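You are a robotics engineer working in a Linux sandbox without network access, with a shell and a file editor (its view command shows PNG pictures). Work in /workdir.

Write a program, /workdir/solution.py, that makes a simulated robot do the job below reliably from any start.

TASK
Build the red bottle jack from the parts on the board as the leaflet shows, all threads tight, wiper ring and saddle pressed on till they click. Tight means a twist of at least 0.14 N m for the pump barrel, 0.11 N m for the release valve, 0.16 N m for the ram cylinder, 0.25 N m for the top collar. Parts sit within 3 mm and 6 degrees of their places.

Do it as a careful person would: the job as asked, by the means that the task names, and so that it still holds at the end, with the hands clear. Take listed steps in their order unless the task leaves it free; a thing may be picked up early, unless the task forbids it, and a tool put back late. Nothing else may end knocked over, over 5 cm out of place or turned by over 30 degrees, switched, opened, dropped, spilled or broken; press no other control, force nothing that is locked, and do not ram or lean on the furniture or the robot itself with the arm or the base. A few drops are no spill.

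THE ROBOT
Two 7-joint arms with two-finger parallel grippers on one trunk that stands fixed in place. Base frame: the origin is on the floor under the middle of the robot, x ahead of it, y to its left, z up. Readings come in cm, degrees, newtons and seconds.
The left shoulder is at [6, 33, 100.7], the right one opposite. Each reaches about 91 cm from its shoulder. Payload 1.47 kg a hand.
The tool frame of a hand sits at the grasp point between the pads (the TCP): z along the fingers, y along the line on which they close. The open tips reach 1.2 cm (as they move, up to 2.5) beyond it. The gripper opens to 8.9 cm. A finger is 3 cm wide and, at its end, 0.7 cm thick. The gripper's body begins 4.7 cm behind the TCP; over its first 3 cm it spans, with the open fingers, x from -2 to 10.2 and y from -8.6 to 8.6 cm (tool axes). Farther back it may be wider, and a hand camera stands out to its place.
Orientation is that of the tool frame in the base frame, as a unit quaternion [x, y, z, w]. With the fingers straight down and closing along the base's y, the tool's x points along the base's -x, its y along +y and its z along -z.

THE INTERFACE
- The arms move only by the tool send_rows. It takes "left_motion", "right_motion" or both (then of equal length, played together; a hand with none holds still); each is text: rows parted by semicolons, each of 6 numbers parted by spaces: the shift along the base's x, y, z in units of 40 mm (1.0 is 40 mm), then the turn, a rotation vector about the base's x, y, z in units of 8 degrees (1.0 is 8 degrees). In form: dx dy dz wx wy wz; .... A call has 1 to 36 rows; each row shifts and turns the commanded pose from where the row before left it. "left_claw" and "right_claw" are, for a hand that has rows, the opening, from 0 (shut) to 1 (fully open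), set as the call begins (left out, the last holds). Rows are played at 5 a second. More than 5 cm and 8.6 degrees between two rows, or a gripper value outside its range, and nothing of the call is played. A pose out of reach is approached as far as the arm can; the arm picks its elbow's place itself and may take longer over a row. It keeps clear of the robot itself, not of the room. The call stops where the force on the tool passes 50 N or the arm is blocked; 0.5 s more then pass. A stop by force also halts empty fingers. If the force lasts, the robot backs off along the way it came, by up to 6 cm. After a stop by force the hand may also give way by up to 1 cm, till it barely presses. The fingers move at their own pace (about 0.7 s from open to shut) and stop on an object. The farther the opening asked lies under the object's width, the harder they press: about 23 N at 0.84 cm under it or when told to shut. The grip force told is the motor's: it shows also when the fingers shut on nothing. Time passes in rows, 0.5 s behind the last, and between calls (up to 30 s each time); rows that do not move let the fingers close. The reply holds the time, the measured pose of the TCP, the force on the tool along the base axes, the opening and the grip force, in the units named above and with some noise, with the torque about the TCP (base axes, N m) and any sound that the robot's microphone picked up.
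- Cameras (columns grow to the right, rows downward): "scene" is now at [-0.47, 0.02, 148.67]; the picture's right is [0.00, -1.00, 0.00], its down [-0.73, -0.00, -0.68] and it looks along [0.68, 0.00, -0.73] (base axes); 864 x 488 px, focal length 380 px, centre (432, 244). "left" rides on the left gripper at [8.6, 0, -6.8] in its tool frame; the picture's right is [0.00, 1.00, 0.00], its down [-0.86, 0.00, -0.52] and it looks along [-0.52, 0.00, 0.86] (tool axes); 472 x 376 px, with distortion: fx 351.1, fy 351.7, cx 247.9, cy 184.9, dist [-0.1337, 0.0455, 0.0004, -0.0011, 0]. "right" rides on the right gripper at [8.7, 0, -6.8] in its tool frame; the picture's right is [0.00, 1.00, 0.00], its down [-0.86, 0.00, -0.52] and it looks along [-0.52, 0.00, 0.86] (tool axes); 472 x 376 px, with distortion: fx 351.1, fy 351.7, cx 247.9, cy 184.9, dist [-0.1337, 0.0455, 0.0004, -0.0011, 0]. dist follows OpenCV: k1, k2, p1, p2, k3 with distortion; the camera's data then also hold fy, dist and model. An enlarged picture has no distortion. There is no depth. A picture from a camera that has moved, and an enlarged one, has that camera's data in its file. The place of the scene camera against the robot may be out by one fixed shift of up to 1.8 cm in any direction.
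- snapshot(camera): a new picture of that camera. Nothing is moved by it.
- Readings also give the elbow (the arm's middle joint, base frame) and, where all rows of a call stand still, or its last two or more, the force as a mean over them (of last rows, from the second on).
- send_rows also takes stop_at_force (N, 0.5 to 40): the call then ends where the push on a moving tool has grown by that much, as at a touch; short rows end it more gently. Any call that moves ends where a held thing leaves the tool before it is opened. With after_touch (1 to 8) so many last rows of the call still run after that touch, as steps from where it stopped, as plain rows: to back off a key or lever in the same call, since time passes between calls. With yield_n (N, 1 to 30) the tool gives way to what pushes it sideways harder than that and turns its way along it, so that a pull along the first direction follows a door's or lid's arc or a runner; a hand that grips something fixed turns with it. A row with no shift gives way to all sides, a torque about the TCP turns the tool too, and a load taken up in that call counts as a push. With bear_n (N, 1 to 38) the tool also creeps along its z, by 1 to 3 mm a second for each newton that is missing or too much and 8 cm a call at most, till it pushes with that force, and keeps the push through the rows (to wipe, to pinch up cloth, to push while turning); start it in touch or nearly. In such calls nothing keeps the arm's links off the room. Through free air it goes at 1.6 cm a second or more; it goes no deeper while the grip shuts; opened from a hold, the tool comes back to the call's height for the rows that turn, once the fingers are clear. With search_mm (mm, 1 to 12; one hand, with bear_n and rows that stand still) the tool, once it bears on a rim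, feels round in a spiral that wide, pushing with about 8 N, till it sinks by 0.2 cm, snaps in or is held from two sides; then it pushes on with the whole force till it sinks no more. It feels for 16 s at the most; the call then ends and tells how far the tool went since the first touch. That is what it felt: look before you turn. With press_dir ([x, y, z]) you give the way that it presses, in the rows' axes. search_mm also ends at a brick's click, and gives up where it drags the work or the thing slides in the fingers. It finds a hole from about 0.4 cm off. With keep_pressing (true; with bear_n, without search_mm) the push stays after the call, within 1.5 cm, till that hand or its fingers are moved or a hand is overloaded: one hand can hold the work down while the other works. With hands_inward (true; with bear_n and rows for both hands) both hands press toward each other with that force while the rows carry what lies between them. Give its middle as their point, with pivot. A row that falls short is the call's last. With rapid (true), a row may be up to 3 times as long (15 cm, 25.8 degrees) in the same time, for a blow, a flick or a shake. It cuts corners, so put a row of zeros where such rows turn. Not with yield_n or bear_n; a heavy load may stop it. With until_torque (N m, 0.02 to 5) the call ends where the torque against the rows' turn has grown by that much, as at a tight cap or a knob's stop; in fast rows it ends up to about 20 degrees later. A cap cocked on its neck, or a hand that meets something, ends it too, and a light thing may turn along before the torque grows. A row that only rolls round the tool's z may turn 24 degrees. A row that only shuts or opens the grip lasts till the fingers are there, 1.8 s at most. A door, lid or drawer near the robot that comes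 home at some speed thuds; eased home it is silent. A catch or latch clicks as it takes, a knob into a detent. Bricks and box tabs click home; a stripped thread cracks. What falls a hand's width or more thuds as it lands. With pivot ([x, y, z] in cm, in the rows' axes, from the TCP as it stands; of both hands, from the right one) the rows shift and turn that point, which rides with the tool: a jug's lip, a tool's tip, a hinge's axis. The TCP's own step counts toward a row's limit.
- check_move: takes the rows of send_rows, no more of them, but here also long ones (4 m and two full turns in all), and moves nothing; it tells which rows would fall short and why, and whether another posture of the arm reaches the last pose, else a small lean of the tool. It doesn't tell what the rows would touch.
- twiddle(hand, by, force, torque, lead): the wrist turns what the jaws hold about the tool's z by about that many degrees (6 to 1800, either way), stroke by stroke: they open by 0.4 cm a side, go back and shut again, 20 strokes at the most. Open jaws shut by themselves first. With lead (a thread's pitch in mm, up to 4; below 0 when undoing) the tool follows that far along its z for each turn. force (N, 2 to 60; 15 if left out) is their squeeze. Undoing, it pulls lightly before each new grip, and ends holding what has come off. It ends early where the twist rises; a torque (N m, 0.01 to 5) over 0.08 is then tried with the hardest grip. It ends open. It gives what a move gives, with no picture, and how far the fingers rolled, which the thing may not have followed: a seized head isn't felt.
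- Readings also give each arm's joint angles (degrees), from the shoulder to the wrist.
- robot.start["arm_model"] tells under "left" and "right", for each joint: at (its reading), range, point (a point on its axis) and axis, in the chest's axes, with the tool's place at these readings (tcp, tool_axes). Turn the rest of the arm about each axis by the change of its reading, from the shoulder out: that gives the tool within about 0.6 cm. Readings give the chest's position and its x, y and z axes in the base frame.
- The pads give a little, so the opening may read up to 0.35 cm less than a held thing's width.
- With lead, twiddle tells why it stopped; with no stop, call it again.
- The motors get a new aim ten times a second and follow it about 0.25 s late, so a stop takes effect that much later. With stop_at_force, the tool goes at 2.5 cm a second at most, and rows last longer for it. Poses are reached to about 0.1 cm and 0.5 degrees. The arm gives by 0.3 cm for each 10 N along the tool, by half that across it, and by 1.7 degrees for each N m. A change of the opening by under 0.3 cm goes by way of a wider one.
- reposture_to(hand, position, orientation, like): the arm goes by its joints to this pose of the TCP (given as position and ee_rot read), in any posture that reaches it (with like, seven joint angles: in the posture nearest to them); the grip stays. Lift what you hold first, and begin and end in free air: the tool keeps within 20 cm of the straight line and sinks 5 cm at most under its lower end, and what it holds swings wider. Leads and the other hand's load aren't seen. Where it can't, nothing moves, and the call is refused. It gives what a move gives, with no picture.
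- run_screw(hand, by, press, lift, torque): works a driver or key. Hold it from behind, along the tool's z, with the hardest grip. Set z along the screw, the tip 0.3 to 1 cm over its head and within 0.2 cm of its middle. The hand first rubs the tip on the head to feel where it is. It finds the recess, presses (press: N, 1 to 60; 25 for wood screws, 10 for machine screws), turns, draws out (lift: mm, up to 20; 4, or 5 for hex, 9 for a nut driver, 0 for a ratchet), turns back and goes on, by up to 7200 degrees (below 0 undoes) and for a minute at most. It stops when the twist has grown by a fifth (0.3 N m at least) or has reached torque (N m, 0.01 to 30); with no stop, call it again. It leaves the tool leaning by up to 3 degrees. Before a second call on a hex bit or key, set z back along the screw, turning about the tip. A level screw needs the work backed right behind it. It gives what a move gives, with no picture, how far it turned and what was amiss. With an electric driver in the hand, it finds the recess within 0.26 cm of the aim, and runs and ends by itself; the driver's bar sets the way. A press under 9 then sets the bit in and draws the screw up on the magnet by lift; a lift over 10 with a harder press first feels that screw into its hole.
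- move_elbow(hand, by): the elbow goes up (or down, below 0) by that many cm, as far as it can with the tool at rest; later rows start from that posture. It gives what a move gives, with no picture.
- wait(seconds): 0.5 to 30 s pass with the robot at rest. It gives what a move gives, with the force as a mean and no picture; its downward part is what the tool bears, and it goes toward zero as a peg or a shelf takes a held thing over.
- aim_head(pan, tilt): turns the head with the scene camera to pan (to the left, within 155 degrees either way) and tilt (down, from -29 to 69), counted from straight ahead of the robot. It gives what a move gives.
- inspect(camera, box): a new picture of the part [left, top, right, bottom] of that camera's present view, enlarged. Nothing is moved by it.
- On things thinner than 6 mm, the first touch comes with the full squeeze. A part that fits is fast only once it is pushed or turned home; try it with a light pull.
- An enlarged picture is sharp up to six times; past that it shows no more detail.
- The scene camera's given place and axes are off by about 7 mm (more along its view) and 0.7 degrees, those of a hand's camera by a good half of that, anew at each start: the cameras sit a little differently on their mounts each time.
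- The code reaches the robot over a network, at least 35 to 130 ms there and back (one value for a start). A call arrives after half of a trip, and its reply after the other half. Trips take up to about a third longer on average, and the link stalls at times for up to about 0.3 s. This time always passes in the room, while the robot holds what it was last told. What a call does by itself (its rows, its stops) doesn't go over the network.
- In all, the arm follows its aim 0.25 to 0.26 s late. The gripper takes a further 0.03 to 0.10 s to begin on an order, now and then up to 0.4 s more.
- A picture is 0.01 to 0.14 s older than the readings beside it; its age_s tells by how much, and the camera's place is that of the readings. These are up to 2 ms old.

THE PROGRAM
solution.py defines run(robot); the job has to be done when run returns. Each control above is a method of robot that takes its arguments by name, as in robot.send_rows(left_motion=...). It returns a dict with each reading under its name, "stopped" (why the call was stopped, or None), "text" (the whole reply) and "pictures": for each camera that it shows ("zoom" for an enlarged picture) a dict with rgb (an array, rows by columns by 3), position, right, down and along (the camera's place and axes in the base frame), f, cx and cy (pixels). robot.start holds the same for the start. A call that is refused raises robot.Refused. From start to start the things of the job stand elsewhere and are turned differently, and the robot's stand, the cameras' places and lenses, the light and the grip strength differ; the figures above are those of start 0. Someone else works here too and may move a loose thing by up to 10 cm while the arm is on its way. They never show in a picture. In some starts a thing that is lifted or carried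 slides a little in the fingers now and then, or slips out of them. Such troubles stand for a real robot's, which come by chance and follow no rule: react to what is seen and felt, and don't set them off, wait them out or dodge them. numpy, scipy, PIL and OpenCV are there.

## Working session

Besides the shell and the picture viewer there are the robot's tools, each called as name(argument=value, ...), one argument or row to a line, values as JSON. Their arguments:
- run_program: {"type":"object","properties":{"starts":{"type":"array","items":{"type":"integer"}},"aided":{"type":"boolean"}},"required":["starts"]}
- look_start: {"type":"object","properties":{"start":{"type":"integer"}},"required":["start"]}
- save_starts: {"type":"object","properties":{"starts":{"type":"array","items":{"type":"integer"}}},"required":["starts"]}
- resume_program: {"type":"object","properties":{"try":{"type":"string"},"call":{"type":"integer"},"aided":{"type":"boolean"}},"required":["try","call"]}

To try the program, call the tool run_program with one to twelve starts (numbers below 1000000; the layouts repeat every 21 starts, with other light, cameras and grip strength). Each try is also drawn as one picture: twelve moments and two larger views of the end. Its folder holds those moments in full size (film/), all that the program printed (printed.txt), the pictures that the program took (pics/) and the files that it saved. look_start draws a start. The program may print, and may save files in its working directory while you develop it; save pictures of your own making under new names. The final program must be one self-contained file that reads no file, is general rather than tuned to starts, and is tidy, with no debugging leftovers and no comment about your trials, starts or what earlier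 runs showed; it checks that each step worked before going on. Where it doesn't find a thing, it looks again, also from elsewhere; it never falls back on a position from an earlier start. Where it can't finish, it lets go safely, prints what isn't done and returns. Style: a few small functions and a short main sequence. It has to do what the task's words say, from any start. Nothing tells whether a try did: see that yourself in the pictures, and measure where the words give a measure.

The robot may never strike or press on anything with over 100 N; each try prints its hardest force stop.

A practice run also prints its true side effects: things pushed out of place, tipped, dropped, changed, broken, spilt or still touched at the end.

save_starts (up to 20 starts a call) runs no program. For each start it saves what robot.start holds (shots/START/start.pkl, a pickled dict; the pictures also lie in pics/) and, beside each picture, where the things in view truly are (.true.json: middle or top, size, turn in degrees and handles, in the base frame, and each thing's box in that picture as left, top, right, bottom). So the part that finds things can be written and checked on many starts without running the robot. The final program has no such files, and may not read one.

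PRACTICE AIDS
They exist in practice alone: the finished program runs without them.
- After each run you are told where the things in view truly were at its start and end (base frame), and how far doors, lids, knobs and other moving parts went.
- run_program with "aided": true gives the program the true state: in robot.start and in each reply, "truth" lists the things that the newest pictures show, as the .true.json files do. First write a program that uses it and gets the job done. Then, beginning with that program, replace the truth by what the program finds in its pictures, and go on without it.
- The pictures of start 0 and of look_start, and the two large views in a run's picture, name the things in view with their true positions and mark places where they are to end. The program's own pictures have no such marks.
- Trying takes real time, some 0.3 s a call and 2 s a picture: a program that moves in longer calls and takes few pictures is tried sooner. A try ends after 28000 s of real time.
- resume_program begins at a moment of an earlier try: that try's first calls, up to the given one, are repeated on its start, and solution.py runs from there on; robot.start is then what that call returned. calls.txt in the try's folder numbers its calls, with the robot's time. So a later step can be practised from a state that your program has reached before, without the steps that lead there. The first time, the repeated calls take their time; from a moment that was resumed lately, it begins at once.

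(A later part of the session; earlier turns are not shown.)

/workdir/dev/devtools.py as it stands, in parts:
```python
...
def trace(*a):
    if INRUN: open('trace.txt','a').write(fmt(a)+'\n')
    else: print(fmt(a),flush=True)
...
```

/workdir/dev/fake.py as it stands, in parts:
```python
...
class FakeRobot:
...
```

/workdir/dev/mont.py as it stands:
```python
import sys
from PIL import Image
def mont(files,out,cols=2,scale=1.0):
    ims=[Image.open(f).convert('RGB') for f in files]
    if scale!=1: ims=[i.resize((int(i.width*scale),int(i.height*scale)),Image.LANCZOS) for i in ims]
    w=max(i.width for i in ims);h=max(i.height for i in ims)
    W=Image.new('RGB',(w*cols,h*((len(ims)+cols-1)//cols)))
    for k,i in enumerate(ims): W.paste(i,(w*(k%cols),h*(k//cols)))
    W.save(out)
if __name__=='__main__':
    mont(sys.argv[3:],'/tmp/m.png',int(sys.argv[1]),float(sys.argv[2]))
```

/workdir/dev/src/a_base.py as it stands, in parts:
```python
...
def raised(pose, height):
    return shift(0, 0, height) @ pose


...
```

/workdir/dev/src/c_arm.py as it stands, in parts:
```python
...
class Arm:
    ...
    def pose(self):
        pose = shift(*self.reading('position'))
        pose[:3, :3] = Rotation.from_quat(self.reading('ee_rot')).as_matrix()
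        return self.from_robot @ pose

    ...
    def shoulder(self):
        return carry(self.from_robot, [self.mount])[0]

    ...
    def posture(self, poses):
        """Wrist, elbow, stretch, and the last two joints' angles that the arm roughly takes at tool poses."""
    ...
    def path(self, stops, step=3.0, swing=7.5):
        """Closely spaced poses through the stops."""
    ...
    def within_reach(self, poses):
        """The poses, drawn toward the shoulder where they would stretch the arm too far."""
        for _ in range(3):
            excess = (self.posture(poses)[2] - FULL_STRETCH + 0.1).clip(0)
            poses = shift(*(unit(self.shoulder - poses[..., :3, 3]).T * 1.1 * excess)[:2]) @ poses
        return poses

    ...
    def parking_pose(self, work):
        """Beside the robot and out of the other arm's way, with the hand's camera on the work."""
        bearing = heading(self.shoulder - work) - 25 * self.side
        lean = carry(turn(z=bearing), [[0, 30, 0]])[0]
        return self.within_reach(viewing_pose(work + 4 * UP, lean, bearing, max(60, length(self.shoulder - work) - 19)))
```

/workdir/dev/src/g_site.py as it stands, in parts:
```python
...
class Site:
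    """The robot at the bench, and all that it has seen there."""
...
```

run_program(
  starts=[35,44,52,50,53,58,60],
  aided=true,
)

```text
start 35: the program ran to its end; ended at 1578 s after 1091 calls; force stops 0; side effects: none; picture: runs/028_start35/film.png
truly, at the start (base frame, cm): check valve middle [57.7, -21.0, 88.3], turned -47.0 degrees; pump plunger middle [60.3, -33.4, 90.1], turned 180.0 degrees; tank seal middle [54.0, 9.5, 88.9], turned -90.0 degrees; oil tank middle [67.4, 10.3, 92.2], turned -164.0 degrees; ram middle [63.0, -23.8, 94.5], turned -90.0 degrees; pump barrel middle [46.7, -37.5, 88.3], turned -112.0 degrees; release valve middle [53.5, 1.2, 89.4], turned -90.0 degrees; ram cylinder middle [46.8, -5.2, 91.6], turned 105.0 degrees; top collar middle [66.4, -37.6, 88.6], turned 123.0 degrees; wiper ring middle [52.7, -6.5, 89.0], turned -90.0 degrees; saddle middle [50.4, -17.0, 88.5], turned -73.0 degrees; vice jaw middle [45.7, -53.5, 93.0], slid to 0.0 (shut 0.0, open 8.0); vice screw bar middle [38.3, -53.5, 90.6], turned to 0.0 degrees (shut 0.0, open 200.0); jack board middle [58.5, -11.0, 87.7], turned -90.0 degrees; jack base middle [62.0, -11.0, 89.1], turned -90.0 degrees; jack leaflet middle [57.1, 42.4, 99.3], turned -92.0 degrees
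truly, at the end (base frame, cm): check valve middle [62.0, -16.2, 89.1], turned 159.0 degrees; pump plunger middle [62.0, -16.2, 93.9], turned -85.0 degrees; tank seal middle [62.0, -11.0, 89.7], turned -144.0 degrees; oil tank middle [62.0, -11.1, 94.8], turned -118.0 degrees; ram middle [62.0, -11.0, 96.5], turned -54.0 degrees; pump barrel middle [61.9, -16.2, 92.5], turned -165.0 degrees; release valve middle [62.1, -5.9, 90.3], turned 91.0 degrees; ram cylinder middle [62.0, -11.0, 95.0], turned 41.0 degrees; top collar middle [62.0, -11.0, 100.8], turned -86.0 degrees; wiper ring middle [62.0, -11.0, 102.6], turned -129.0 degrees; saddle middle [62.0, -11.0, 103.6], turned -152.0 degrees; vice jaw middle [45.7, -53.5, 93.0], slid to 0.0 (shut 0.0, open 8.0); vice screw bar middle [38.3, -53.5, 90.6], turned to 0.0 degrees (shut 0.0, open 200.0); jack leaflet middle [57.1, 42.4, 99.3], turned -92.0 degrees
truly, parts that move: vice jaw slides from 0 (shut) to 80 (open) mm: 0 at the start, 0 to 0 on the way, 0 at the end; vice screw bar turns from 0 (shut) to 200 (open) degrees: 0 at the start, 0 to 0 on the way, 0 at the end; rag drawer slides from 0 (shut) to 320 (open) mm: 0 at the start, 0 to 0 on the way, 0 at the end; tool drawer slides from 0 (shut) to 320 (open) mm: 0 at the start, 0 to 0 on the way, 0 at the end
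The check valve is fitted.
The pump barrel is fitted.
The pump plunger is fitted.
The release valve is fitted.
The ram cylinder is fitted.
The tank seal is fitted.
The oil tank is fitted.
The ram is fitted.
The top collar is fitted.
The wiper ring is fitted.
The saddle is fitted.

start 44: the program ran to its end; ended at 1874 s after 1293 calls; force stops 0; side effects: none; picture: runs/028_start44/film.png
truly, at the start (base frame, cm): check valve middle [71.2, -5.7, 86.7], turned 92.0 degrees; pump plunger middle [47.7, -2.1, 88.7], turned -2.0 degrees; tank seal middle [54.0, 29.5, 88.9], turned -90.0 degrees; oil tank middle [66.5, 31.4, 92.2], turned 29.0 degrees; ram middle [63.0, -3.8, 94.5], turned -90.0 degrees; pump barrel middle [50.1, -14.9, 89.7], turned 33.0 degrees; release valve middle [53.5, 21.2, 89.4], turned -90.0 degrees; ram cylinder middle [48.9, 3.8, 93.0], turned -79.0 degrees; top collar middle [55.6, -22.7, 88.0], turned -90.0 degrees; wiper ring middle [52.7, 13.5, 89.0], turned -90.0 degrees; saddle middle [72.8, 7.0, 87.1], turned 167.0 degrees; vice jaw middle [45.8, -33.5, 93.0], slid to 0.0 (shut 0.0, open 8.0); vice screw bar middle [38.3, -33.5, 90.6], turned to 0.0 degrees (shut 0.0, open 200.0); jack board middle [58.5, 9.0, 87.7], turned -90.0 degrees; jack base middle [62.0, 9.0, 89.1], turned -90.0 degrees
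truly, at the end (base frame, cm): pump plunger middle [62.0, 3.9, 93.9], turned -150.0 degrees; tank seal middle [62.0, 9.0, 89.7], turned 71.0 degrees; oil tank middle [62.0, 9.1, 94.8], turned -105.0 degrees; ram middle [62.0, 9.0, 96.5], turned -73.0 degrees; pump barrel middle [62.0, 3.8, 92.5], turned 37.0 degrees; release valve middle [62.1, 14.2, 90.3], turned 90.0 degrees; top collar middle [62.0, 9.0, 100.8], turned -123.0 degrees; wiper ring middle [62.0, 9.0, 102.6], turned -100.0 degrees; saddle middle [62.0, 9.0, 103.6], turned 72.0 degrees; vice jaw middle [45.8, -33.5, 93.0], slid to 0.0 (shut 0.0, open 8.0); vice screw bar middle [38.3, -33.5, 90.6], turned to 0.0 degrees (shut 0.0, open 200.0); jack leaflet middle [59.3, 61.9, 99.3], turned -91.0 degrees
truly, parts that move: vice jaw slides from 0 (shut) to 80 (open) mm: 0 at the start, 0 to 0 on the way, 0 at the end; vice screw bar turns from 0 (shut) to 200 (open) degrees: 0 at the start, 0 to 0 on the way, 0 at the end; rag drawer slides from 0 (shut) to 320 (open) mm: 0 at the start, 0 to 0 on the way, 0 at the end; tool drawer slides from 0 (shut) to 320 (open) mm: 0 at the start, 0 to 0 on the way, 0 at the end
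The check valve is fitted.
The pump barrel is fitted.
The pump plunger is fitted.
The release valve is fitted.
The ram cylinder is fitted.
The tank seal is fitted.
The oil tank is fitted.
The ram is fitted.
The top collar is fitted.
The wiper ring is fitted.
Trying again, as the saddle is no longer where it was.
Looking for the saddle.
The saddle is fitted.

start 52: the program ran to its end; ended at 1593 s after 1104 calls; force stops 0; side effects: none; picture: runs/028_start52/film.png
truly, at the start (base frame, cm): check valve middle [54.7, -26.7, 86.9], turned -15.0 degrees; pump plunger middle [48.5, 2.0, 88.0], turned 51.0 degrees; tank seal middle [54.0, 24.5, 88.9], turned -90.0 degrees; oil tank middle [66.6, 25.2, 92.2], turned -117.0 degrees; ram middle [63.0, -8.8, 94.5], turned -90.0 degrees; pump barrel middle [49.9, -5.3, 89.7], turned 154.0 degrees; release valve middle [53.5, 16.2, 89.4], turned -90.0 degrees; ram cylinder middle [67.4, 14.4, 93.0], turned 47.0 degrees; top collar middle [60.1, -27.8, 87.2], turned 85.0 degrees; wiper ring middle [52.7, 8.5, 89.0], turned -90.0 degrees; saddle middle [46.2, 22.0, 87.4], turned -92.0 degrees; vice jaw middle [45.7, -38.5, 93.0], slid to 0.0 (shut 0.0, open 8.0); vice screw bar middle [38.3, -38.5, 90.6], turned to 0.0 degrees (shut 0.0, open 200.0); jack board middle [58.5, 4.0, 87.7], turned -90.0 degrees; jack base middle [62.0, 4.0, 89.1], turned -90.0 degrees
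truly, at the end (base frame, cm): pump plunger middle [62.0, -1.2, 93.9], turned -14.0 degrees; tank seal middle [61.9, 4.0, 89.7], turned 70.0 degrees; oil tank middle [62.0, 4.0, 94.8], turned -98.0 degrees; ram middle [62.0, 3.9, 96.5], turned -99.0 degrees; pump barrel middle [62.0, -1.3, 92.5], turned -155.0 degrees; release valve middle [62.1, 9.1, 90.3], turned -91.0 degrees; ram cylinder middle [62.0, 3.9, 95.0], turned 70.0 degrees; top collar middle [62.0, 3.9, 100.8], turned -109.0 degrees; wiper ring middle [62.0, 3.9, 102.6], turned 13.0 degrees; saddle middle [62.0, 3.9, 103.6], turned 141.0 degrees; vice jaw middle [45.7, -38.5, 93.0], slid to 0.0 (shut 0.0, open 8.0); vice screw bar middle [38.3, -38.5, 90.6], turned to 0.0 degrees (shut 0.0, open 200.0); jack leaflet middle [59.4, 56.2, 99.3], turned -94.0 degrees
truly, parts that move: vice jaw slides from 0 (shut) to 80 (open) mm: 0 at the start, 0 to 0 on the way, 0 at the end; vice screw bar turns from 0 (shut) to 200 (open) degrees: 0 at the start, 0 to 0 on the way, 0 at the end; rag drawer slides from 0 (shut) to 320 (open) mm: 0 at the start, 0 to 0 on the way, 0 at the end; tool drawer slides from 0 (shut) to 320 (open) mm: 0 at the start, 0 to 0 on the way, 0 at the end
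The check valve is fitted.
The pump barrel is fitted.
The pump plunger is fitted.
The release valve is fitted.
The ram cylinder is fitted.
The tank seal is fitted.
The oil tank is fitted.
The ram is fitted.
The top collar is fitted.
The wiper ring is fitted.
The saddle is fitted.

start 50: the program ran to its end; ended at 1857 s after 1344 calls; force stops 0; side effects: none; picture: runs/028_start50/film.png
truly, at the start (base frame, cm): check valve middle [56.9, -25.7, 88.3], turned 25.0 degrees; pump plunger middle [57.5, -17.1, 90.1], turned 96.0 degrees; tank seal middle [54.0, 14.5, 88.9], turned -90.0 degrees; oil tank middle [61.3, 12.1, 92.2], turned 12.0 degrees; ram middle [63.0, -18.8, 94.5], turned -90.0 degrees; pump barrel middle [58.7, -38.1, 87.1], turned -177.0 degrees; release valve middle [53.5, 6.2, 89.4], turned -90.0 degrees; ram cylinder middle [70.7, 17.0, 91.6], turned 149.0 degrees; top collar middle [67.3, -28.6, 88.6], turned -14.0 degrees; wiper ring middle [52.7, -1.5, 89.0], turned -90.0 degrees; saddle middle [70.9, -10.7, 87.1], turned -92.0 degrees; vice jaw middle [45.7, -48.5, 93.0], slid to 0.0 (shut 0.0, open 8.0); vice screw bar middle [38.3, -48.5, 90.6], turned to 0.0 degrees (shut 0.0, open 200.0); jack board middle [58.5, -6.0, 87.7], turned -90.0 degrees; jack base middle [62.0, -6.0, 89.1], turned -90.0 degrees
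truly, at the end (base frame, cm): pump plunger middle [62.0, -11.3, 93.9], turned 171.0 degrees; tank seal middle [62.1, -6.1, 89.7], turned -148.0 degrees; oil tank middle [62.1, -6.1, 94.8], turned 10.0 degrees; ram middle [62.1, -6.1, 96.5], turned 174.0 degrees; pump barrel middle [62.0, -11.3, 92.5], turned -92.0 degrees; release valve middle [62.1, -0.9, 90.3], turned -90.0 degrees; ram cylinder middle [62.0, -6.1, 95.0], turned 131.0 degrees; top collar middle [62.0, -6.1, 100.8], turned 101.0 degrees; wiper ring middle [62.0, -6.1, 102.6], turned -128.0 degrees; saddle middle [62.1, -6.1, 103.6], turned -132.0 degrees; vice jaw middle [45.7, -48.5, 93.0], slid to 0.0 (shut 0.0, open 8.0); vice screw bar middle [38.3, -48.5, 90.6], turned to 0.0 degrees (shut 0.0, open 200.0); jack leaflet middle [58.8, 46.2, 99.3], turned -87.0 degrees
truly, parts that move: vice jaw slides from 0 (shut) to 80 (open) mm: 0 at the start, 0 to 0 on the way, 0 at the end; vice screw bar turns from 0 (shut) to 200 (open) degrees: 0 at the start, 0 to 0 on the way, 0 at the end; rag drawer slides from 0 (shut) to 320 (open) mm: 0 at the start, 0 to 0 on the way, 0 at the end; tool drawer slides from 0 (shut) to 320 (open) mm: 0 at the start, 0 to 0 on the way, 0 at the end
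The check valve is fitted.
Trying again, as the right arm would have to stretch too far.
The pump barrel slipped out of the fingers.
Looking for the pump barrel.
The pump barrel is fitted.
The pump plunger is fitted.
The release valve is fitted.
The ram cylinder is fitted.
The tank seal is fitted.
The oil tank is fitted.
The ram is fitted.
The top collar is fitted.
The wiper ring is fitted.
The saddle is fitted.

start 53: the program ran to its end; ended at 1559 s after 1054 calls; force stops 0; side effects: none; picture: runs/028_start53/film.png
truly, at the start (base frame, cm): check valve middle [42.0, 16.0, 86.9], turned 2.0 degrees; pump plunger middle [61.7, -10.9, 90.1], turned -23.0 degrees; tank seal middle [49.0, 19.5, 88.9], turned -90.0 degrees; oil tank middle [59.7, 26.0, 92.2], turned 81.0 degrees; ram middle [58.0, -13.8, 94.5], turned -90.0 degrees; pump barrel middle [41.6, 3.2, 88.3], turned 121.0 degrees; release valve middle [48.5, 11.2, 89.4], turned -90.0 degrees; ram cylinder middle [53.6, -15.0, 93.0], turned 16.0 degrees; top collar middle [60.6, -28.6, 88.6], turned -108.0 degrees; wiper ring middle [47.7, 3.5, 89.0], turned -90.0 degrees; saddle middle [66.4, -14.3, 87.1], turned 169.0 degrees; vice jaw middle [40.7, -43.5, 93.0], slid to 0.0 (shut 0.0, open 8.0); vice screw bar middle [33.3, -43.5, 90.6], turned to 0.0 degrees (shut 0.0, open 200.0); jack board middle [53.5, -1.0, 87.7], turned -90.0 degrees; jack base middle [57.0, -1.0, 89.1], turned -90.0 degrees; tool drawer middle [58.3, 23.7, 75.3], slid to 0.0 (shut 0.0, open 32.0)
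truly, at the end (base frame, cm): check valve middle [56.9, -6.2, 89.1], turned -138.0 degrees; pump plunger middle [56.9, -6.2, 93.9], turned 165.0 degrees; tank seal middle [57.0, -1.0, 89.7], turned 56.0 degrees; oil tank middle [57.0, -1.0, 94.8], turned 37.0 degrees; ram middle [57.0, -1.0, 96.5], turned -58.0 degrees; pump barrel middle [56.9, -6.2, 92.5], turned 8.0 degrees; release valve middle [57.1, 4.2, 90.3], turned 89.0 degrees; ram cylinder middle [57.0, -1.0, 95.0], turned 127.0 degrees; top collar middle [57.0, -1.0, 100.8], turned -102.0 degrees; wiper ring middle [57.0, -1.0, 102.6], turned -35.0 degrees; saddle middle [57.0, -1.0, 103.6], turned 129.0 degrees; vice jaw middle [40.7, -43.5, 93.0], slid to 0.0 (shut 0.0, open 8.0); vice screw bar middle [33.3, -43.5, 90.6], turned to 0.0 degrees (shut 0.0, open 200.0); jack leaflet middle [53.9, 53.4, 99.3], turned -90.0 degrees
truly, parts that move: vice jaw slides from 0 (shut) to 80 (open) mm: 0 at the start, 0 to 0 on the way, 0 at the end; vice screw bar turns from 0 (shut) to 200 (open) degrees: 0 at the start, 0 to 0 on the way, 0 at the end; tool drawer slides from 0 (shut) to 320 (open) mm: 0 at the start, 0 to 0 on the way, 0 at the end; rag drawer slides from 0 (shut) to 320 (open) mm: 0 at the start, 0 to 0 on the way, 0 at the end
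The check valve is fitted.
The pump barrel is fitted.
The pump plunger is fitted.
The release valve is fitted.
The ram cylinder is fitted.
The tank seal is fitted.
Trying again, as the left arm finds no way to its goal.
The oil tank is fitted.
The ram is fitted.
The top collar is fitted.
The wiper ring is fitted.
The saddle is fitted.

start 58: the program ran to its end; ended at 1930 s after 1298 calls; force stops 0; side effects: none; picture: runs/028_start58/film.png
truly, at the start (base frame, cm): check valve middle [50.8, 1.0, 86.7], turned -90.0 degrees; pump plunger middle [60.4, -16.3, 90.1], turned -8.0 degrees; tank seal middle [59.0, 9.5, 88.9], turned -90.0 degrees; oil tank middle [72.9, 13.7, 92.2], turned -156.0 degrees; ram middle [68.0, -23.8, 94.5], turned -90.0 degrees; pump barrel middle [76.1, -36.2, 87.1], turned 90.0 degrees; release valve middle [58.5, 1.2, 89.4], turned -90.0 degrees; ram cylinder middle [72.2, 5.8, 93.0], turned -126.0 degrees; top collar middle [69.3, -29.7, 88.6], turned 87.0 degrees; wiper ring middle [57.7, -6.5, 89.0], turned -90.0 degrees; saddle middle [61.1, 21.7, 87.1], turned -119.0 degrees; jack board middle [63.5, -11.0, 87.7], turned -90.0 degrees; jack base middle [67.0, -11.0, 89.1], turned -90.0 degrees; vice screw bar middle [43.3, -53.5, 90.6], turned to 0.0 degrees (shut 0.0, open 200.0); vice jaw middle [50.7, -53.5, 93.0], slid to 0.0 (shut 0.0, open 8.0)
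truly, at the end (base frame, cm): check valve middle [66.9, -16.2, 89.1], turned 136.0 degrees; pump plunger middle [66.9, -16.2, 93.9], turned -26.0 degrees; tank seal middle [67.1, -11.0, 89.7], turned 111.0 degrees; oil tank middle [67.0, -11.0, 94.8], turned 131.0 degrees; ram middle [67.1, -11.0, 96.5], turned -41.0 degrees; pump barrel middle [67.0, -16.2, 92.5], turned 83.0 degrees; release valve middle [67.1, -5.8, 90.3], turned -92.0 degrees; ram cylinder middle [67.0, -11.0, 95.0], turned -27.0 degrees; top collar middle [67.0, -11.0, 100.8], turned 53.0 degrees; wiper ring middle [67.0, -11.0, 102.6], turned -159.0 degrees; saddle middle [67.1, -11.0, 103.6], turned 124.0 degrees; vice screw bar middle [43.3, -53.5, 90.6], turned to 0.0 degrees (shut 0.0, open 200.0); vice jaw middle [50.7, -53.5, 93.0], slid to 0.0 (shut 0.0, open 8.0); jack leaflet middle [63.7, 46.2, 99.3], turned -88.0 degrees
truly, parts that move: vice screw bar turns from 0 (shut) to 200 (open) degrees: 0 at the start, 0 to 0 on the way, 0 at the end; vice jaw slides from 0 (shut) to 80 (open) mm: 0 at the start, 0 to 0 on the way, 0 at the end; rag drawer slides from 0 (shut) to 320 (open) mm: 0 at the start, 0 to 0 on the way, 0 at the end; tool drawer slides from 0 (shut) to 320 (open) mm: 0 at the start, 0 to 0 on the way, 0 at the end
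The check valve is fitted.
Trying again, as the fingers met something beside the pump barrel.
Trying again, as the fingers met something beside the pump barrel.
The pump barrel is fitted.
The pump plunger is fitted.
The release valve is fitted.
Trying again, as the right arm finds no way to its goal.
The ram cylinder is fitted.
The tank seal is fitted.
The oil tank is fitted.
The ram is fitted.
The top collar is fitted.
The wiper ring is fitted.
The saddle is fitted.

start 60: the program ran to its end; ended at 3 s after 1 calls; force stops 0; side effects: none; picture: runs/028_start60/film.png
truly, at the start (base frame, cm): check valve middle [38.8, 58.5, 88.3], turned -31.0 degrees; pump plunger middle [47.1, 34.4, 88.7], turned -109.0 degrees; tank seal middle [27.9, 62.6, 88.9], turned -45.0 degrees; oil tank middle [43.7, 79.4, 88.7], turned -41.0 degrees; ram middle [57.8, 45.4, 94.5], turned -45.0 degrees; pump barrel middle [46.4, 40.9, 89.7], turned 89.0 degrees; release valve middle [33.4, 56.4, 89.4], turned -45.0 degrees; ram cylinder middle [37.0, 43.4, 91.6], turned 168.0 degrees; top collar middle [63.1, 22.6, 88.2], turned 112.0 degrees; wiper ring middle [38.3, 50.4, 89.0], turned -45.0 degrees; saddle middle [70.0, 28.2, 87.1], turned 153.0 degrees; vice screw bar middle [61.4, 6.9, 90.6], turned to 0.0 degrees (shut 0.0, open 200.0); jack base middle [48.1, 53.8, 89.1], turned -45.0 degrees; jack board middle [45.6, 51.3, 87.7], turned -45.0 degrees; vice jaw middle [66.6, 12.2, 93.0], slid to 0.0 (shut 0.0, open 8.0); sanding block middle [53.0, 70.7, 87.5], turned 13.0 degrees
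truly, at the end (base frame, cm): check valve middle [38.8, 58.5, 88.3], turned -31.0 degrees; pump plunger middle [47.1, 34.4, 88.7], turned -109.0 degrees; tank seal middle [27.9, 62.6, 88.9], turned -45.0 degrees; oil tank middle [43.7, 79.4, 88.7], turned -41.0 degrees; ram middle [57.8, 45.4, 94.5], turned -45.0 degrees; pump barrel middle [46.4, 40.9, 89.7], turned 89.0 degrees; release valve middle [33.4, 56.4, 89.4], turned -45.0 degrees; ram cylinder middle [37.0, 43.4, 91.6], turned 168.0 degrees; top collar middle [63.1, 22.6, 88.2], turned 112.0 degrees; wiper ring middle [38.3, 50.4, 89.0], turned -45.0 degrees; saddle middle [70.0, 28.2, 87.1], turned 153.0 degrees; vice screw bar middle [61.4, 6.9, 90.6], turned to 0.0 degrees (shut 0.0, open 200.0); vice jaw middle [66.6, 12.2, 93.0], slid to 0.0 (shut 0.0, open 8.0)
truly, parts that move: vice screw bar turns from 0 (shut) to 200 (open) degrees: 0 at the start, 0 to 0 on the way, 0 at the end; vice jaw slides from 0 (shut) to 80 (open) mm: 0 at the start, 0 to 0 on the way, 0 at the end
Stopped, as the right arm would have to stretch too far. Not fitted: check valve, pump barrel, pump plunger, release valve, ram cylinder, tank seal, oil tank, ram, top collar, wiper ring, saddle
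```

```bash
cd /workdir/runs; cut -c1-250 028_start60/log.txt; cat 028_start60/pics/000_scene.json; echo; for s in 50 58; do sed -n '/STATE 1 /,/STATE 2 /p' 028_start$s/trace.txt | grep -v -E "examine|around|stroke" | cut -c1-170 | head -32; echo; done; grep -B3 -A4 "no way" 028_start5[38]/trace.txt | cut -c1-170
```

```text
1 t3.0 send_rows {'left_motion': '12r'} [[9.12, 55.07, 131.07], [0.3, 0.6, -0.1], [0.01, -0.01, -0.01], 8.86, [-61.2, -38.5, -23.8, 92.9, 15.7, 114.2, 111.9]] []
{"position": [-2.37, 7.68, 150.94], "right": [0.7006, -0.7135, 0.0], "down": [-0.4064, -0.399, -0.822], "along": [0.5865, 0.5759, -0.5695], "f": 310.6, "cx": 432.0, "cy": 244.0, "age_s": 0.02}
STATE 1 call 197 t 257.9 cpu 75s rss 444MB
 #17 still slr 0.93 tilt 90.0 ERR [-0.03 -0.07 0.04] 93
pump barrel right pitch -60.0 w 2.06 11.32 True t 257.9 call 200
 #18 take slr 0.88 [ 0.06 -0.05 0. ] tilt 90.0 ERR [ 0.03 -0.11 0.04] 93
 shut 1.99 [-0.7 0.2 1.1] 28.0
 #19 held slr 0.61 [-0.02 0. -0.58] -0.0 tilt 0.32 ERR [-0.05 -0.03 -0.08] 0
 entered True [-0.02 -5.2 3.24] [-0.6 0.1 -1.3]
 searched [ 0.12 -5.27 3.21] [-2.9 3.8 5.8] ['the right tool went since the first touch: [0.11, -0.03, -0.06]']
 lowered [ 0.12 -5.27 3.21] [-2.9 3.8 5.8] TRUE [ 0.04 -5.29 3.36] 0 -92.0
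 pull True 0.03 [ 1.6 5.9 -6.6] 8
TROUBLE the right arm would have to stretch too far call 418
 board check 0.62 [ 0.05 -0.09] 0.0
 #20 still slr 0.11 tilt 90.0 ERR [ -3.05 -27.67 -5.66] 0
 #23 tipped slrrrr 0.21 tilt 90.0
calibration 4172 8824 0.3 [-0.06 0.04 -0. 0.05 0.08 -0. 0. -0.03 -0.01 -0.02 -0. 0.09 -0.06 0.04 0. 0.03 0.03 0.06]
board 0.63 [ 0.09 -0.12 -0.03]
board 0.63 [ 0.09 -0.12 -0.03]
board ERR [-0.04 0.09 0.07] 21
leaflet 0.61 [-3.19 52.29]
 #35 still slr 1.18 tilt 0.0 ERR [ 0.06 0.06 -0.1 ] 0
pump barrel right pitch 10.0 w 2.06 4.43 True t 759.4 call 597
 shut 2.08 [-1.7 -1.7 0.8] 27.4
 pull True 0.03 [ -1.2 -2.9 -10. ] 3
 tighten [0.25] [ 1. -0.9 -0.3]
 #36 seated slr 1.16 [ 0.1 -0.03 -0.01] tilt 0.0 ERR [ 0.04 -0.02 -0.09] 0
STATE 2 call 633 t 825.4 cpu 145s rss 472MB

STATE 1 call 224 t 304.6 cpu 72s rss 444MB
 #18 still slr 1.01 tilt 90.0 ERR [ 0.15 -0.08 0.08] 93
pump barrel right pitch -120.0 w 2.06 5.63 False t 304.6 call 227
 #19 take slr 0.87 [0.01 0.02 0. ] tilt 90.0 ERR [ 0.07 -0.03 0.08] 93
 touched [ 0.12 -0.04 0.41] [ 0.6 -0.1 0.2]
TROUBLE the fingers met something beside the pump barrel call 238
 board check 0.64 [-0. -0.01] -0.02
 #20 still slr 1.02 tilt 90.0 ERR [ 0.16 -0.09 0.06] 93
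pump barrel right pitch -105.0 w 2.06 11.55 False t 352.4 call 251
 #21 take slr 0.81 [-0. 0.02 0. ] tilt 90.0 ERR [ 0.06 -0.02 0.08] 93
 touched [0.04 0.06 1.23] [-0.7 -0.5 0.2]
TROUBLE the fingers met something beside the pump barrel call 264
 board check 0.63 [-0.01 -0.01] -0.02
 #22 still slr 1.02 tilt 90.0 ERR [ 0.16 -0.08 0.06] 93
pump barrel right pitch -120.0 w 2.06 16.46 False t 416.9 call 276
 #23 take slr 0.89 [0.03 0.01 0. ] tilt 90.0 ERR [ 0.09 -0.03 0.08] 93
 touched [0.12 0.12 0.09] [0.1 0.3 0.7]
 shut 2.05 [-0.4 1.1 -0.1] 28.0
 #24 held slr 0.64 [0. 0. 0.] -0.0 tilt 90.1 ERR [-0.14 -0.15 0.15] 93
 put [0.05 0.07 0.09] [-0.9 0.7 -1. ] TRUE [ -8.83 -10.79 -1.13] 92 -42.0
 board check 0.64 [-0. -0.] -0.02
 #25 still slr 1.18 tilt 90.0 ERR [ 0.04 -0.1 0.09] 93
pump barrel right pitch 20.0 w 2.06 6.85 True t 532.7 call 341
 #28 take slr 1.1 [ 0.02 -0.04 0. ] tilt 90.0 ERR [ 0.02 -0.1 0.06] 93
 shut 2.09 [ 0.2 -0.2 -0.6] 28.6
 #29 held slr 0.56 [0. 0. 0.] -0.0 tilt 0.39 ERR [-0.12 0.06 -0.02] 3
 entered True [ 0.02 -5.15 3.34] [ 0.5 0.1 -0.5]
 searched [-0.16 -5.26 3.18] [ 1.2 -0.5 4.7] ['the right tool went since the first touch: [-0.31, -0.14, -0.19]']
 lowered [-0.16 -5.26 3.18] [ 1.2 -0.5 4.7] TRUE [-0.14 -5.28 3.27] 0 84.0
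 pull True 0.01 [ 5.6 0.1 -6.5] 8
 tighten [0.17 0.23] [-2. -2.9 1.5]
 #30 seated slr 1.17 [-0.08 -0. 0.03] tilt 0.0 ERR [ 0.06 -0.02 0.04] 0

028_start53/trace.txt- #36 still slr 1.35 tilt 0.0 ERR [ 0.09 -0.05 -0.02] 0
028_start53/trace.txt-oil tank left pitch -10.0 w 5.4 2.06 True t 1055.0 call 714
028_start53/trace.txt- ROUTE 10001.86 299
028_start53/trace.txt:TROUBLE the left arm finds no way to its goal call 715
028_start53/trace.txt- board check 0.66 [-0.03 -0.04] -0.03
028_start53/trace.txt- #37 still slr 1.34 tilt 0.0 ERR [ 0.08 -0.06 -0.02] 0
028_start53/trace.txt-oil tank left pitch 10.0 w 5.4 2.22 True t 1067.9 call 726
028_start53/trace.txt- #38 take slr 1.29 [-0.01 0.02 0. ] tilt 0.0 ERR [ 0.06 -0.03 -0.01] 0
--
028_start58/trace.txt- #39 still slr 1.18 tilt 0.0 ERR [0.1 0.05 0.08] 0
028_start58/trace.txt-ram cylinder right pitch -20.0 w 3.0 3.31 True t 1079.7 call 725
028_start58/trace.txt- ROUTE 34.05 53
028_start58/trace.txt:TROUBLE the right arm finds no way to its goal call 726
028_start58/trace.txt- board check 0.64 [0.01 0.02] -0.05
028_start58/trace.txt- #40 still slr 1.19 tilt 0.0 ERR [0.12 0.04 0.07] 0
028_start58/trace.txt-ram cylinder right pitch -30.0 w 3.0 3.57 True t 1091.8 call 738
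028_start58/trace.txt- #41 take slr 1.14 [0.04 0. 0. ] tilt 0.0 ERR [0.07 0.02 0.1 ] 0
```

```bash
cd /workdir/runs; cat > /workdir/dev/lg.sh <<'E'
#!/bin/bash
awk -v a=$2 -v b=$3 '$1>=a && $1<=b' /workdir/runs/$1/log.txt | grep -v -E "inspect|snapshot" | sed -E "s/, \[[-0-9., ]{30,}\]\]/]/; s/the commanded pose.*//; s/(right|left)_motion/m/; s/send_rows //; s/'press_dir': \[0, 0, -1\], //; s/[',]//g" | cut -c1-${4:-220}
E
chmod +x /workdir/dev/lg.sh; sed -n '/STATE 1 /,/STATE 2 /p' 028_start50/trace.txt | grep -E "stroke" | cut -c1-170; /workdir/dev/lg.sh 028_start50 404 422
```

```text
 stroke 60 60.7 False [ 0.04 -5.32 3.14] 1.99 [1.9 6.2 5.8] TRUE [ 0.04 -5.29 3.26] 0 -152.0
 stroke 60 120.5 False [-0.01 -5.16 3.04] 2.08 [-1.4 -0.2 6.4] TRUE [ 0.04 -5.29 3.26] 0 142.0
 stroke 60 180.82 False [-0.01 -5.26 2.84] 2.09 [-1.3 -0.6 7.7] TRUE [-0.06 -5.29 3.26] 0 83.0
 stroke 60 241.0 False [ 0.01 -5.24 2.81] 2.01 [ 0.8 -1.4 7.5] TRUE [-0.06 -5.29 3.26] 0 26.0
 stroke 60 301.24 False [-0.03 -5.27 2.7 ] 2.02 [-1.3 -1.5 6. ] TRUE [-0.06 -5.29 3.16] 0 -40.0
 stroke 60 361.09 False [-0.02 -5.28 2.59] 2.07 [-3.8 -2.3 7.2] TRUE [-0.06 -5.29 3.16] 0 -100.0
 stroke 60 421.23 False [-0.03 -5.17 2.57] 2.0 [-1. -0.9 5.7] TRUE [-0.06 -5.29 3.16] 0 -154.0
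 stroke 60 481.19 False [-0.04 -5.25 2.56] 2.0 [-1.2 -1.1 7.8] TRUE [-0.06 -5.29 3.16] 0 140.0
 stroke 60 541.53 False [ 0.01 -5.26 2.41] 2.08 [-4.8 -2.4 7.9] TRUE [-0.06 -5.19 3.06] 0 80.0
 stroke 60 601.23 False [-0.03 -5.19 2.41] 2.0 [-3.1 0.3 8.3] TRUE [-0.06 -5.19 3.06] 0 25.0
 stroke 60 661.58 False [-0.04 -5.17 2.36] 2.03 [-2.7 -1.4 4.6] TRUE [-0.06 -5.19 3.06] 0 -39.0
 stroke 60 721.81 False [-0.02 -5.22 2.32] 2.09 [-1.5 -1.2 7.5] TRUE [-0.06 -5.19 3.06] 0 -99.0
 stroke 60 781.63 False [-0.03 -5.17 2.38] 2.0 [-3. -1.1 6.8] TRUE [-0.06 -5.19 2.96] 0 -154.0
 stroke 60 841.67 False [-0.04 -5.19 2.27] 2.01 [-3. 0.9 6.3] TRUE [-0.06 -5.29 2.96] 0 141.0
 stroke 60 901.77 False [ 0.01 -5.3 2.29] 2.09 [-0.2 0.4 5.4] TRUE [-0.06 -5.19 2.96] 0 81.0
 stroke 60 961.56 False [-0.05 -5.17 2.3 ] 2.02 [-1.5 -2.1 6.4] TRUE [-0.06 -5.19 2.96] 0 26.0
 stroke 60 1021.82 False [-0. -5.18 2.19] 2.04 [-3.3 -1.8 7.2] TRUE [-0.06 -5.19 2.86] 0 -39.0
 stroke 60 1081.52 False [-0.07 -5.07 2.25] 2.04 [-1.6 3.4 6.9] TRUE [-0.06 -5.19 2.86] 0 -85.0
 stroke 60 1140.81 True [-0.39 -4.23 1.85] 0.0 [-0.8 1.1 0. ] TRUE [ 0.14 -5.39 2.86] 0 -92.0
 stroke 150 1151.38 True [ 0.21 -5.29 2.81] 1.99 [-0.8 -1.4 -0.2] TRUE [ 0.06 -5.21 2.87] 0 -92.0
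404 t533.1 {m: 8r bear_n: 6 until_torque: 0.14} [[61.42 -8.48 93.57] [-1.6 3.4 6.9] [-0.23 0.3 0.13] 2.04] []
406 t534.6 {m: 1r right_claw: 0.3325842696629213} [[61.41 -8.48 93.56] [0.3 -0.7 0.2] [0.01 -0.03 0.0] 2.96] []
407 t537.2 {m: 9r} [[59.44 -10.51 93.39] [0.4 0.7 0.0] [-0.04 -0.03 -0.02] 2.96] []
408 t538.2 {m: 2r stop_at_force: 6} [[59.48 -10.33 93.89] [0.3 -0.5 -0.1] [-0.02 0.03 0.0] 2.96] []
409 t539.2 {m: 2r stop_at_force: 6} [[59.47 -10.32 93.54] [-0.7 0.4 0.3] [-0.01 0.02 -0.01] 2.96] []
410 t540.6 {m: 1r right_claw: 0.0} [[59.47 -10.34 93.54] [0.2 0.5 0.5] [0.06 -0.02 0.05] 2.24] []
411 t543.0 {m: 8r bear_n: 6 until_torque: 0.14} [[61.01 -7.67 93.18] [-0.8 1.1 0.0] [-0.03 0.0 0.01] 0.0] [stopped in row 8 (right hand): the held thing left the tool; 
413 t544.1 {m: 2r} [[61.18 -7.63 93.29] [-1.8 2.2 0.7] [-0.04 0.01 -0.04] 0.0] []
414 t545.1 {m: 2r} [[61.18 -7.64 93.29] [-0.5 1.8 1.1] [-0.03 -0.03 0.01] 0.0] []
415 t546.1 {m: 2r} [[61.18 -7.64 93.29] [-1.0 3.4 1.4] [-0.04 0.02 0.0] 0.0] []
416 t547.1 {m: 2r} [[61.18 -7.64 93.29] [-0.5 2.4 0.1] [-0.02 -0.02 0.01] 0.0] []
417 t548.1 {m: 2r} [[61.18 -7.64 93.29] [-0.3 2.3 1.3] [-0.03 -0.04 0.05] 0.0] []
418 t549.0 {m: 2r} [[61.18 -7.64 93.29] [-1.2 2.5 2.1] [-0.02 0.0 -0.02] 0.0] []
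419 t550.0 {m: 2r} [[61.18 -7.64 93.29] [-1.0 3.7 0.3] [-0.03 -0.04 0.0] 0.0] []
420 t552.4 {m: 9r stop_at_force: 7} [[60.88 -7.95 97.17] [0.1 0.2 -0.8] [0.03 0.01 0.01] 0.0] []
421 t552.4 check_move {m: 17r}  [every row is in reach]
422 t560.6 {m: 7r stop_at_force: 7} [[50.73 -19.83 105.78] [-0.5 -0.7 0.6] [0.08 0.06 0.0] 0.0] []
```

```bash
cd /workdir/runs; for p in "pump barrel" "release valve" "ram cylinder" "top collar"; do echo -n "$p: "; grep -h "^$p.*True" 02[0-8]_*/trace.txt | sed -E 's/.*pitch (\S+).*/\1/' | sort -n | uniq -c | awk '{printf "%s×%s ",$2,$1}'; echo; done; /workdir/dev/lg.sh 028_start58 235 238;  /workdir/dev/lg.sh 028_start58 262 264; cd ../dev; python mont.py 1 1 ../runs/028_start58/ov/019_take.jpg ../runs/028_start58/ov/021_take.jpg
```

```text
pump barrel: -75.0×1 -60.0×2 -30.0×8 -20.0×7 -10.0×8 -0.0×8 10.0×7 20.0×2 30.0×4 40.0×1 
release valve: -20.0×3 -10.0×3 -0.0×21 20.0×1 
ram cylinder: -40.0×1 -30.0×2 -20.0×9 -10.0×2 -0.0×13 
top collar: -40.0×4 -30.0×6 -20.0×8 -0.0×6 
237 t330.4 {m: 1r stop_at_force: 6} [[77.73 -37.25 92.33] [-1.5 -0.2 -0.7] [0.0 -0.05 0.01] 2.98] []
238 t333.2 {m: 10r stop_at_force: 5} [[77.8 -36.74 90.03] [0.6 -0.1 0.2] [-0.02 0.0 0.01] 2.98] ["stopped in row 10 (right hand): the force on the tool changed by as much as was asked; 
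262 t395.8 {m: 1r stop_at_force: 6} [[77.0 -35.81 92.41] [-0.5 0.8 0.5] [0.0 0.03 0.01] 2.92] []
263 t396.6 {m: 1r stop_at_force: 6} [[77.1 -35.83 92.33] [0.6 -0.5 0.2] [-0.03 0.03 0.0] 2.92] []
264 t399.1 {m: 10r stop_at_force: 5} [[77.12 -36.01 90.58] [-0.7 -0.5 0.2] [0.03 0.02 0.01] 2.92] ["stopped in row 9 (right hand): the force on the tool changed by as much as was asked; 
```

View /tmp/m.png

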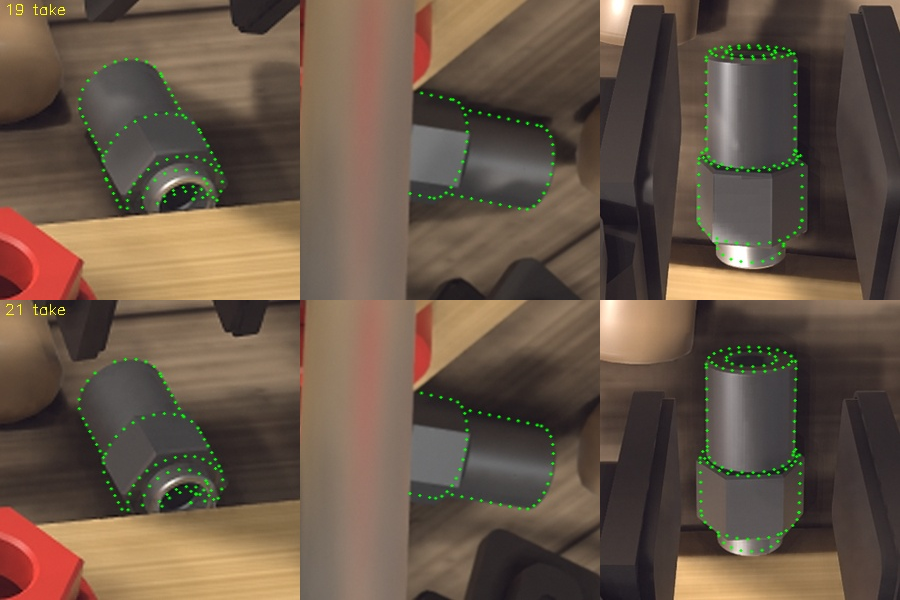

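save_starts(
  starts=[39,60,81,102,123,144],
)

```text
shots/39: start.pkl, pics/000_scene.true.json, pics/000_right.true.json, pics/000_left.true.json
shots/60: start.pkl, pics/000_scene.true.json, pics/000_right.true.json, pics/000_left.true.json
shots/81: start.pkl, pics/000_scene.true.json, pics/000_right.true.json, pics/000_left.true.json
shots/102: start.pkl, pics/000_scene.true.json, pics/000_right.true.json, pics/000_left.true.json
shots/123: start.pkl, pics/000_scene.true.json, pics/000_right.true.json, pics/000_left.true.json
shots/144: start.pkl, pics/000_scene.true.json, pics/000_right.true.json, pics/000_left.true.json
```

```bash
cd /workdir/dev; cat > parktest.py <<'E'
from fake import *
for s in sorted(map(int,os.listdir('/workdir/shots'))):
    site=Site(FakeRobot(s));head=site.finders['scene'];out=[s,site.robot.start['head pan, tilt']]
    for arm in site.arms:
        for work in (head.eye + 90 * head.pose[:3, 2], head.eye + head.pose[:3, 2] * 64 / max(0.5, -head.pose[2, 2])):
            g=arm.parking_pose(work)
            poses = arm.within_reach(arm.path([arm.pose,raised(arm.pose, max(0, arm.shoulder[2] + 18 - arm.pose[2, 3])), g]))
            out+=[g[:3,3].round(),round(arm.posture(poses)[2].max(),1)]
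    if s%21==18 or s<4: trace(*out)
    else: assert max(out[3::2])<63.8,out
E
python parktest.py
```

```text
0 [0.1, 47.2] [ 37. 35. 114.] 50.8 [ 36. 35. 116.] 50.8 [ 38. -34. 114.] 52.0 [ 36. -35. 116.] 52.0
1 [-1.7, 44.9] [ 41. 33. 117.] 51.0 [ 41. 32. 117.] 51.0 [ 39. -35. 117.] 51.4 [ 39. -35. 117.] 51.4
2 [0.2, 45.0] [ 39. 34. 117.] 53.3 [ 40. 34. 116.] 53.3 [ 40. -34. 117.] 51.3 [ 40. -34. 116.] 51.3
3 [-6.6, 41.9] [ 46. 27. 121.] 54.7 [ 49. 26. 117.] 54.7 [ 38. -39. 121.] 51.5 [ 42. -39. 117.] 51.5
18 [39.3, 42.6] [ 8. 52. 120.] 48.2 [ 10. 53. 117.] 48.2 [ 46. -5. 127.] 57.7 [ 48. -6. 125.] 57.7
39 [36.0, 46.7] [ 7. 51. 115.] 50.5 [ 6. 51. 116.] 50.5 [ 44. -7. 119.] 57.6 [ 43. -6. 120.] 57.6
60 [44.5, 34.7] [ 9. 55. 131.] 53.6 [ 22. 66. 118.] 52.5 [ 37. -11. 143.] 64.6 [ 44. -13. 139.] 64.0
81 [34.7, 43.0] [ 12. 52. 120.] 48.6 [ 14. 53. 117.] 48.6 [ 47. -8. 125.] 60.7 [ 48. -9. 124.] 60.7
102 [33.1, 42.9] [ 13. 52. 120.] 54.1 [ 16. 53. 117.] 54.1 [ 47. -9. 125.] 60.2 [ 48. -10. 123.] 60.2
123 [41.1, 43.5] [ 5. 52. 119.] 49.5 [ 7. 52. 117.] 49.5 [ 46. -4. 126.] 59.7 [ 47. -5. 125.] 59.7
144 [45.6, 42.2] [ 2. 51. 121.] 55.2 [ 5. 53. 117.] 55.2 [ 45. -2. 129.] 60.8 [ 47. -3. 127.] 60.8
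```

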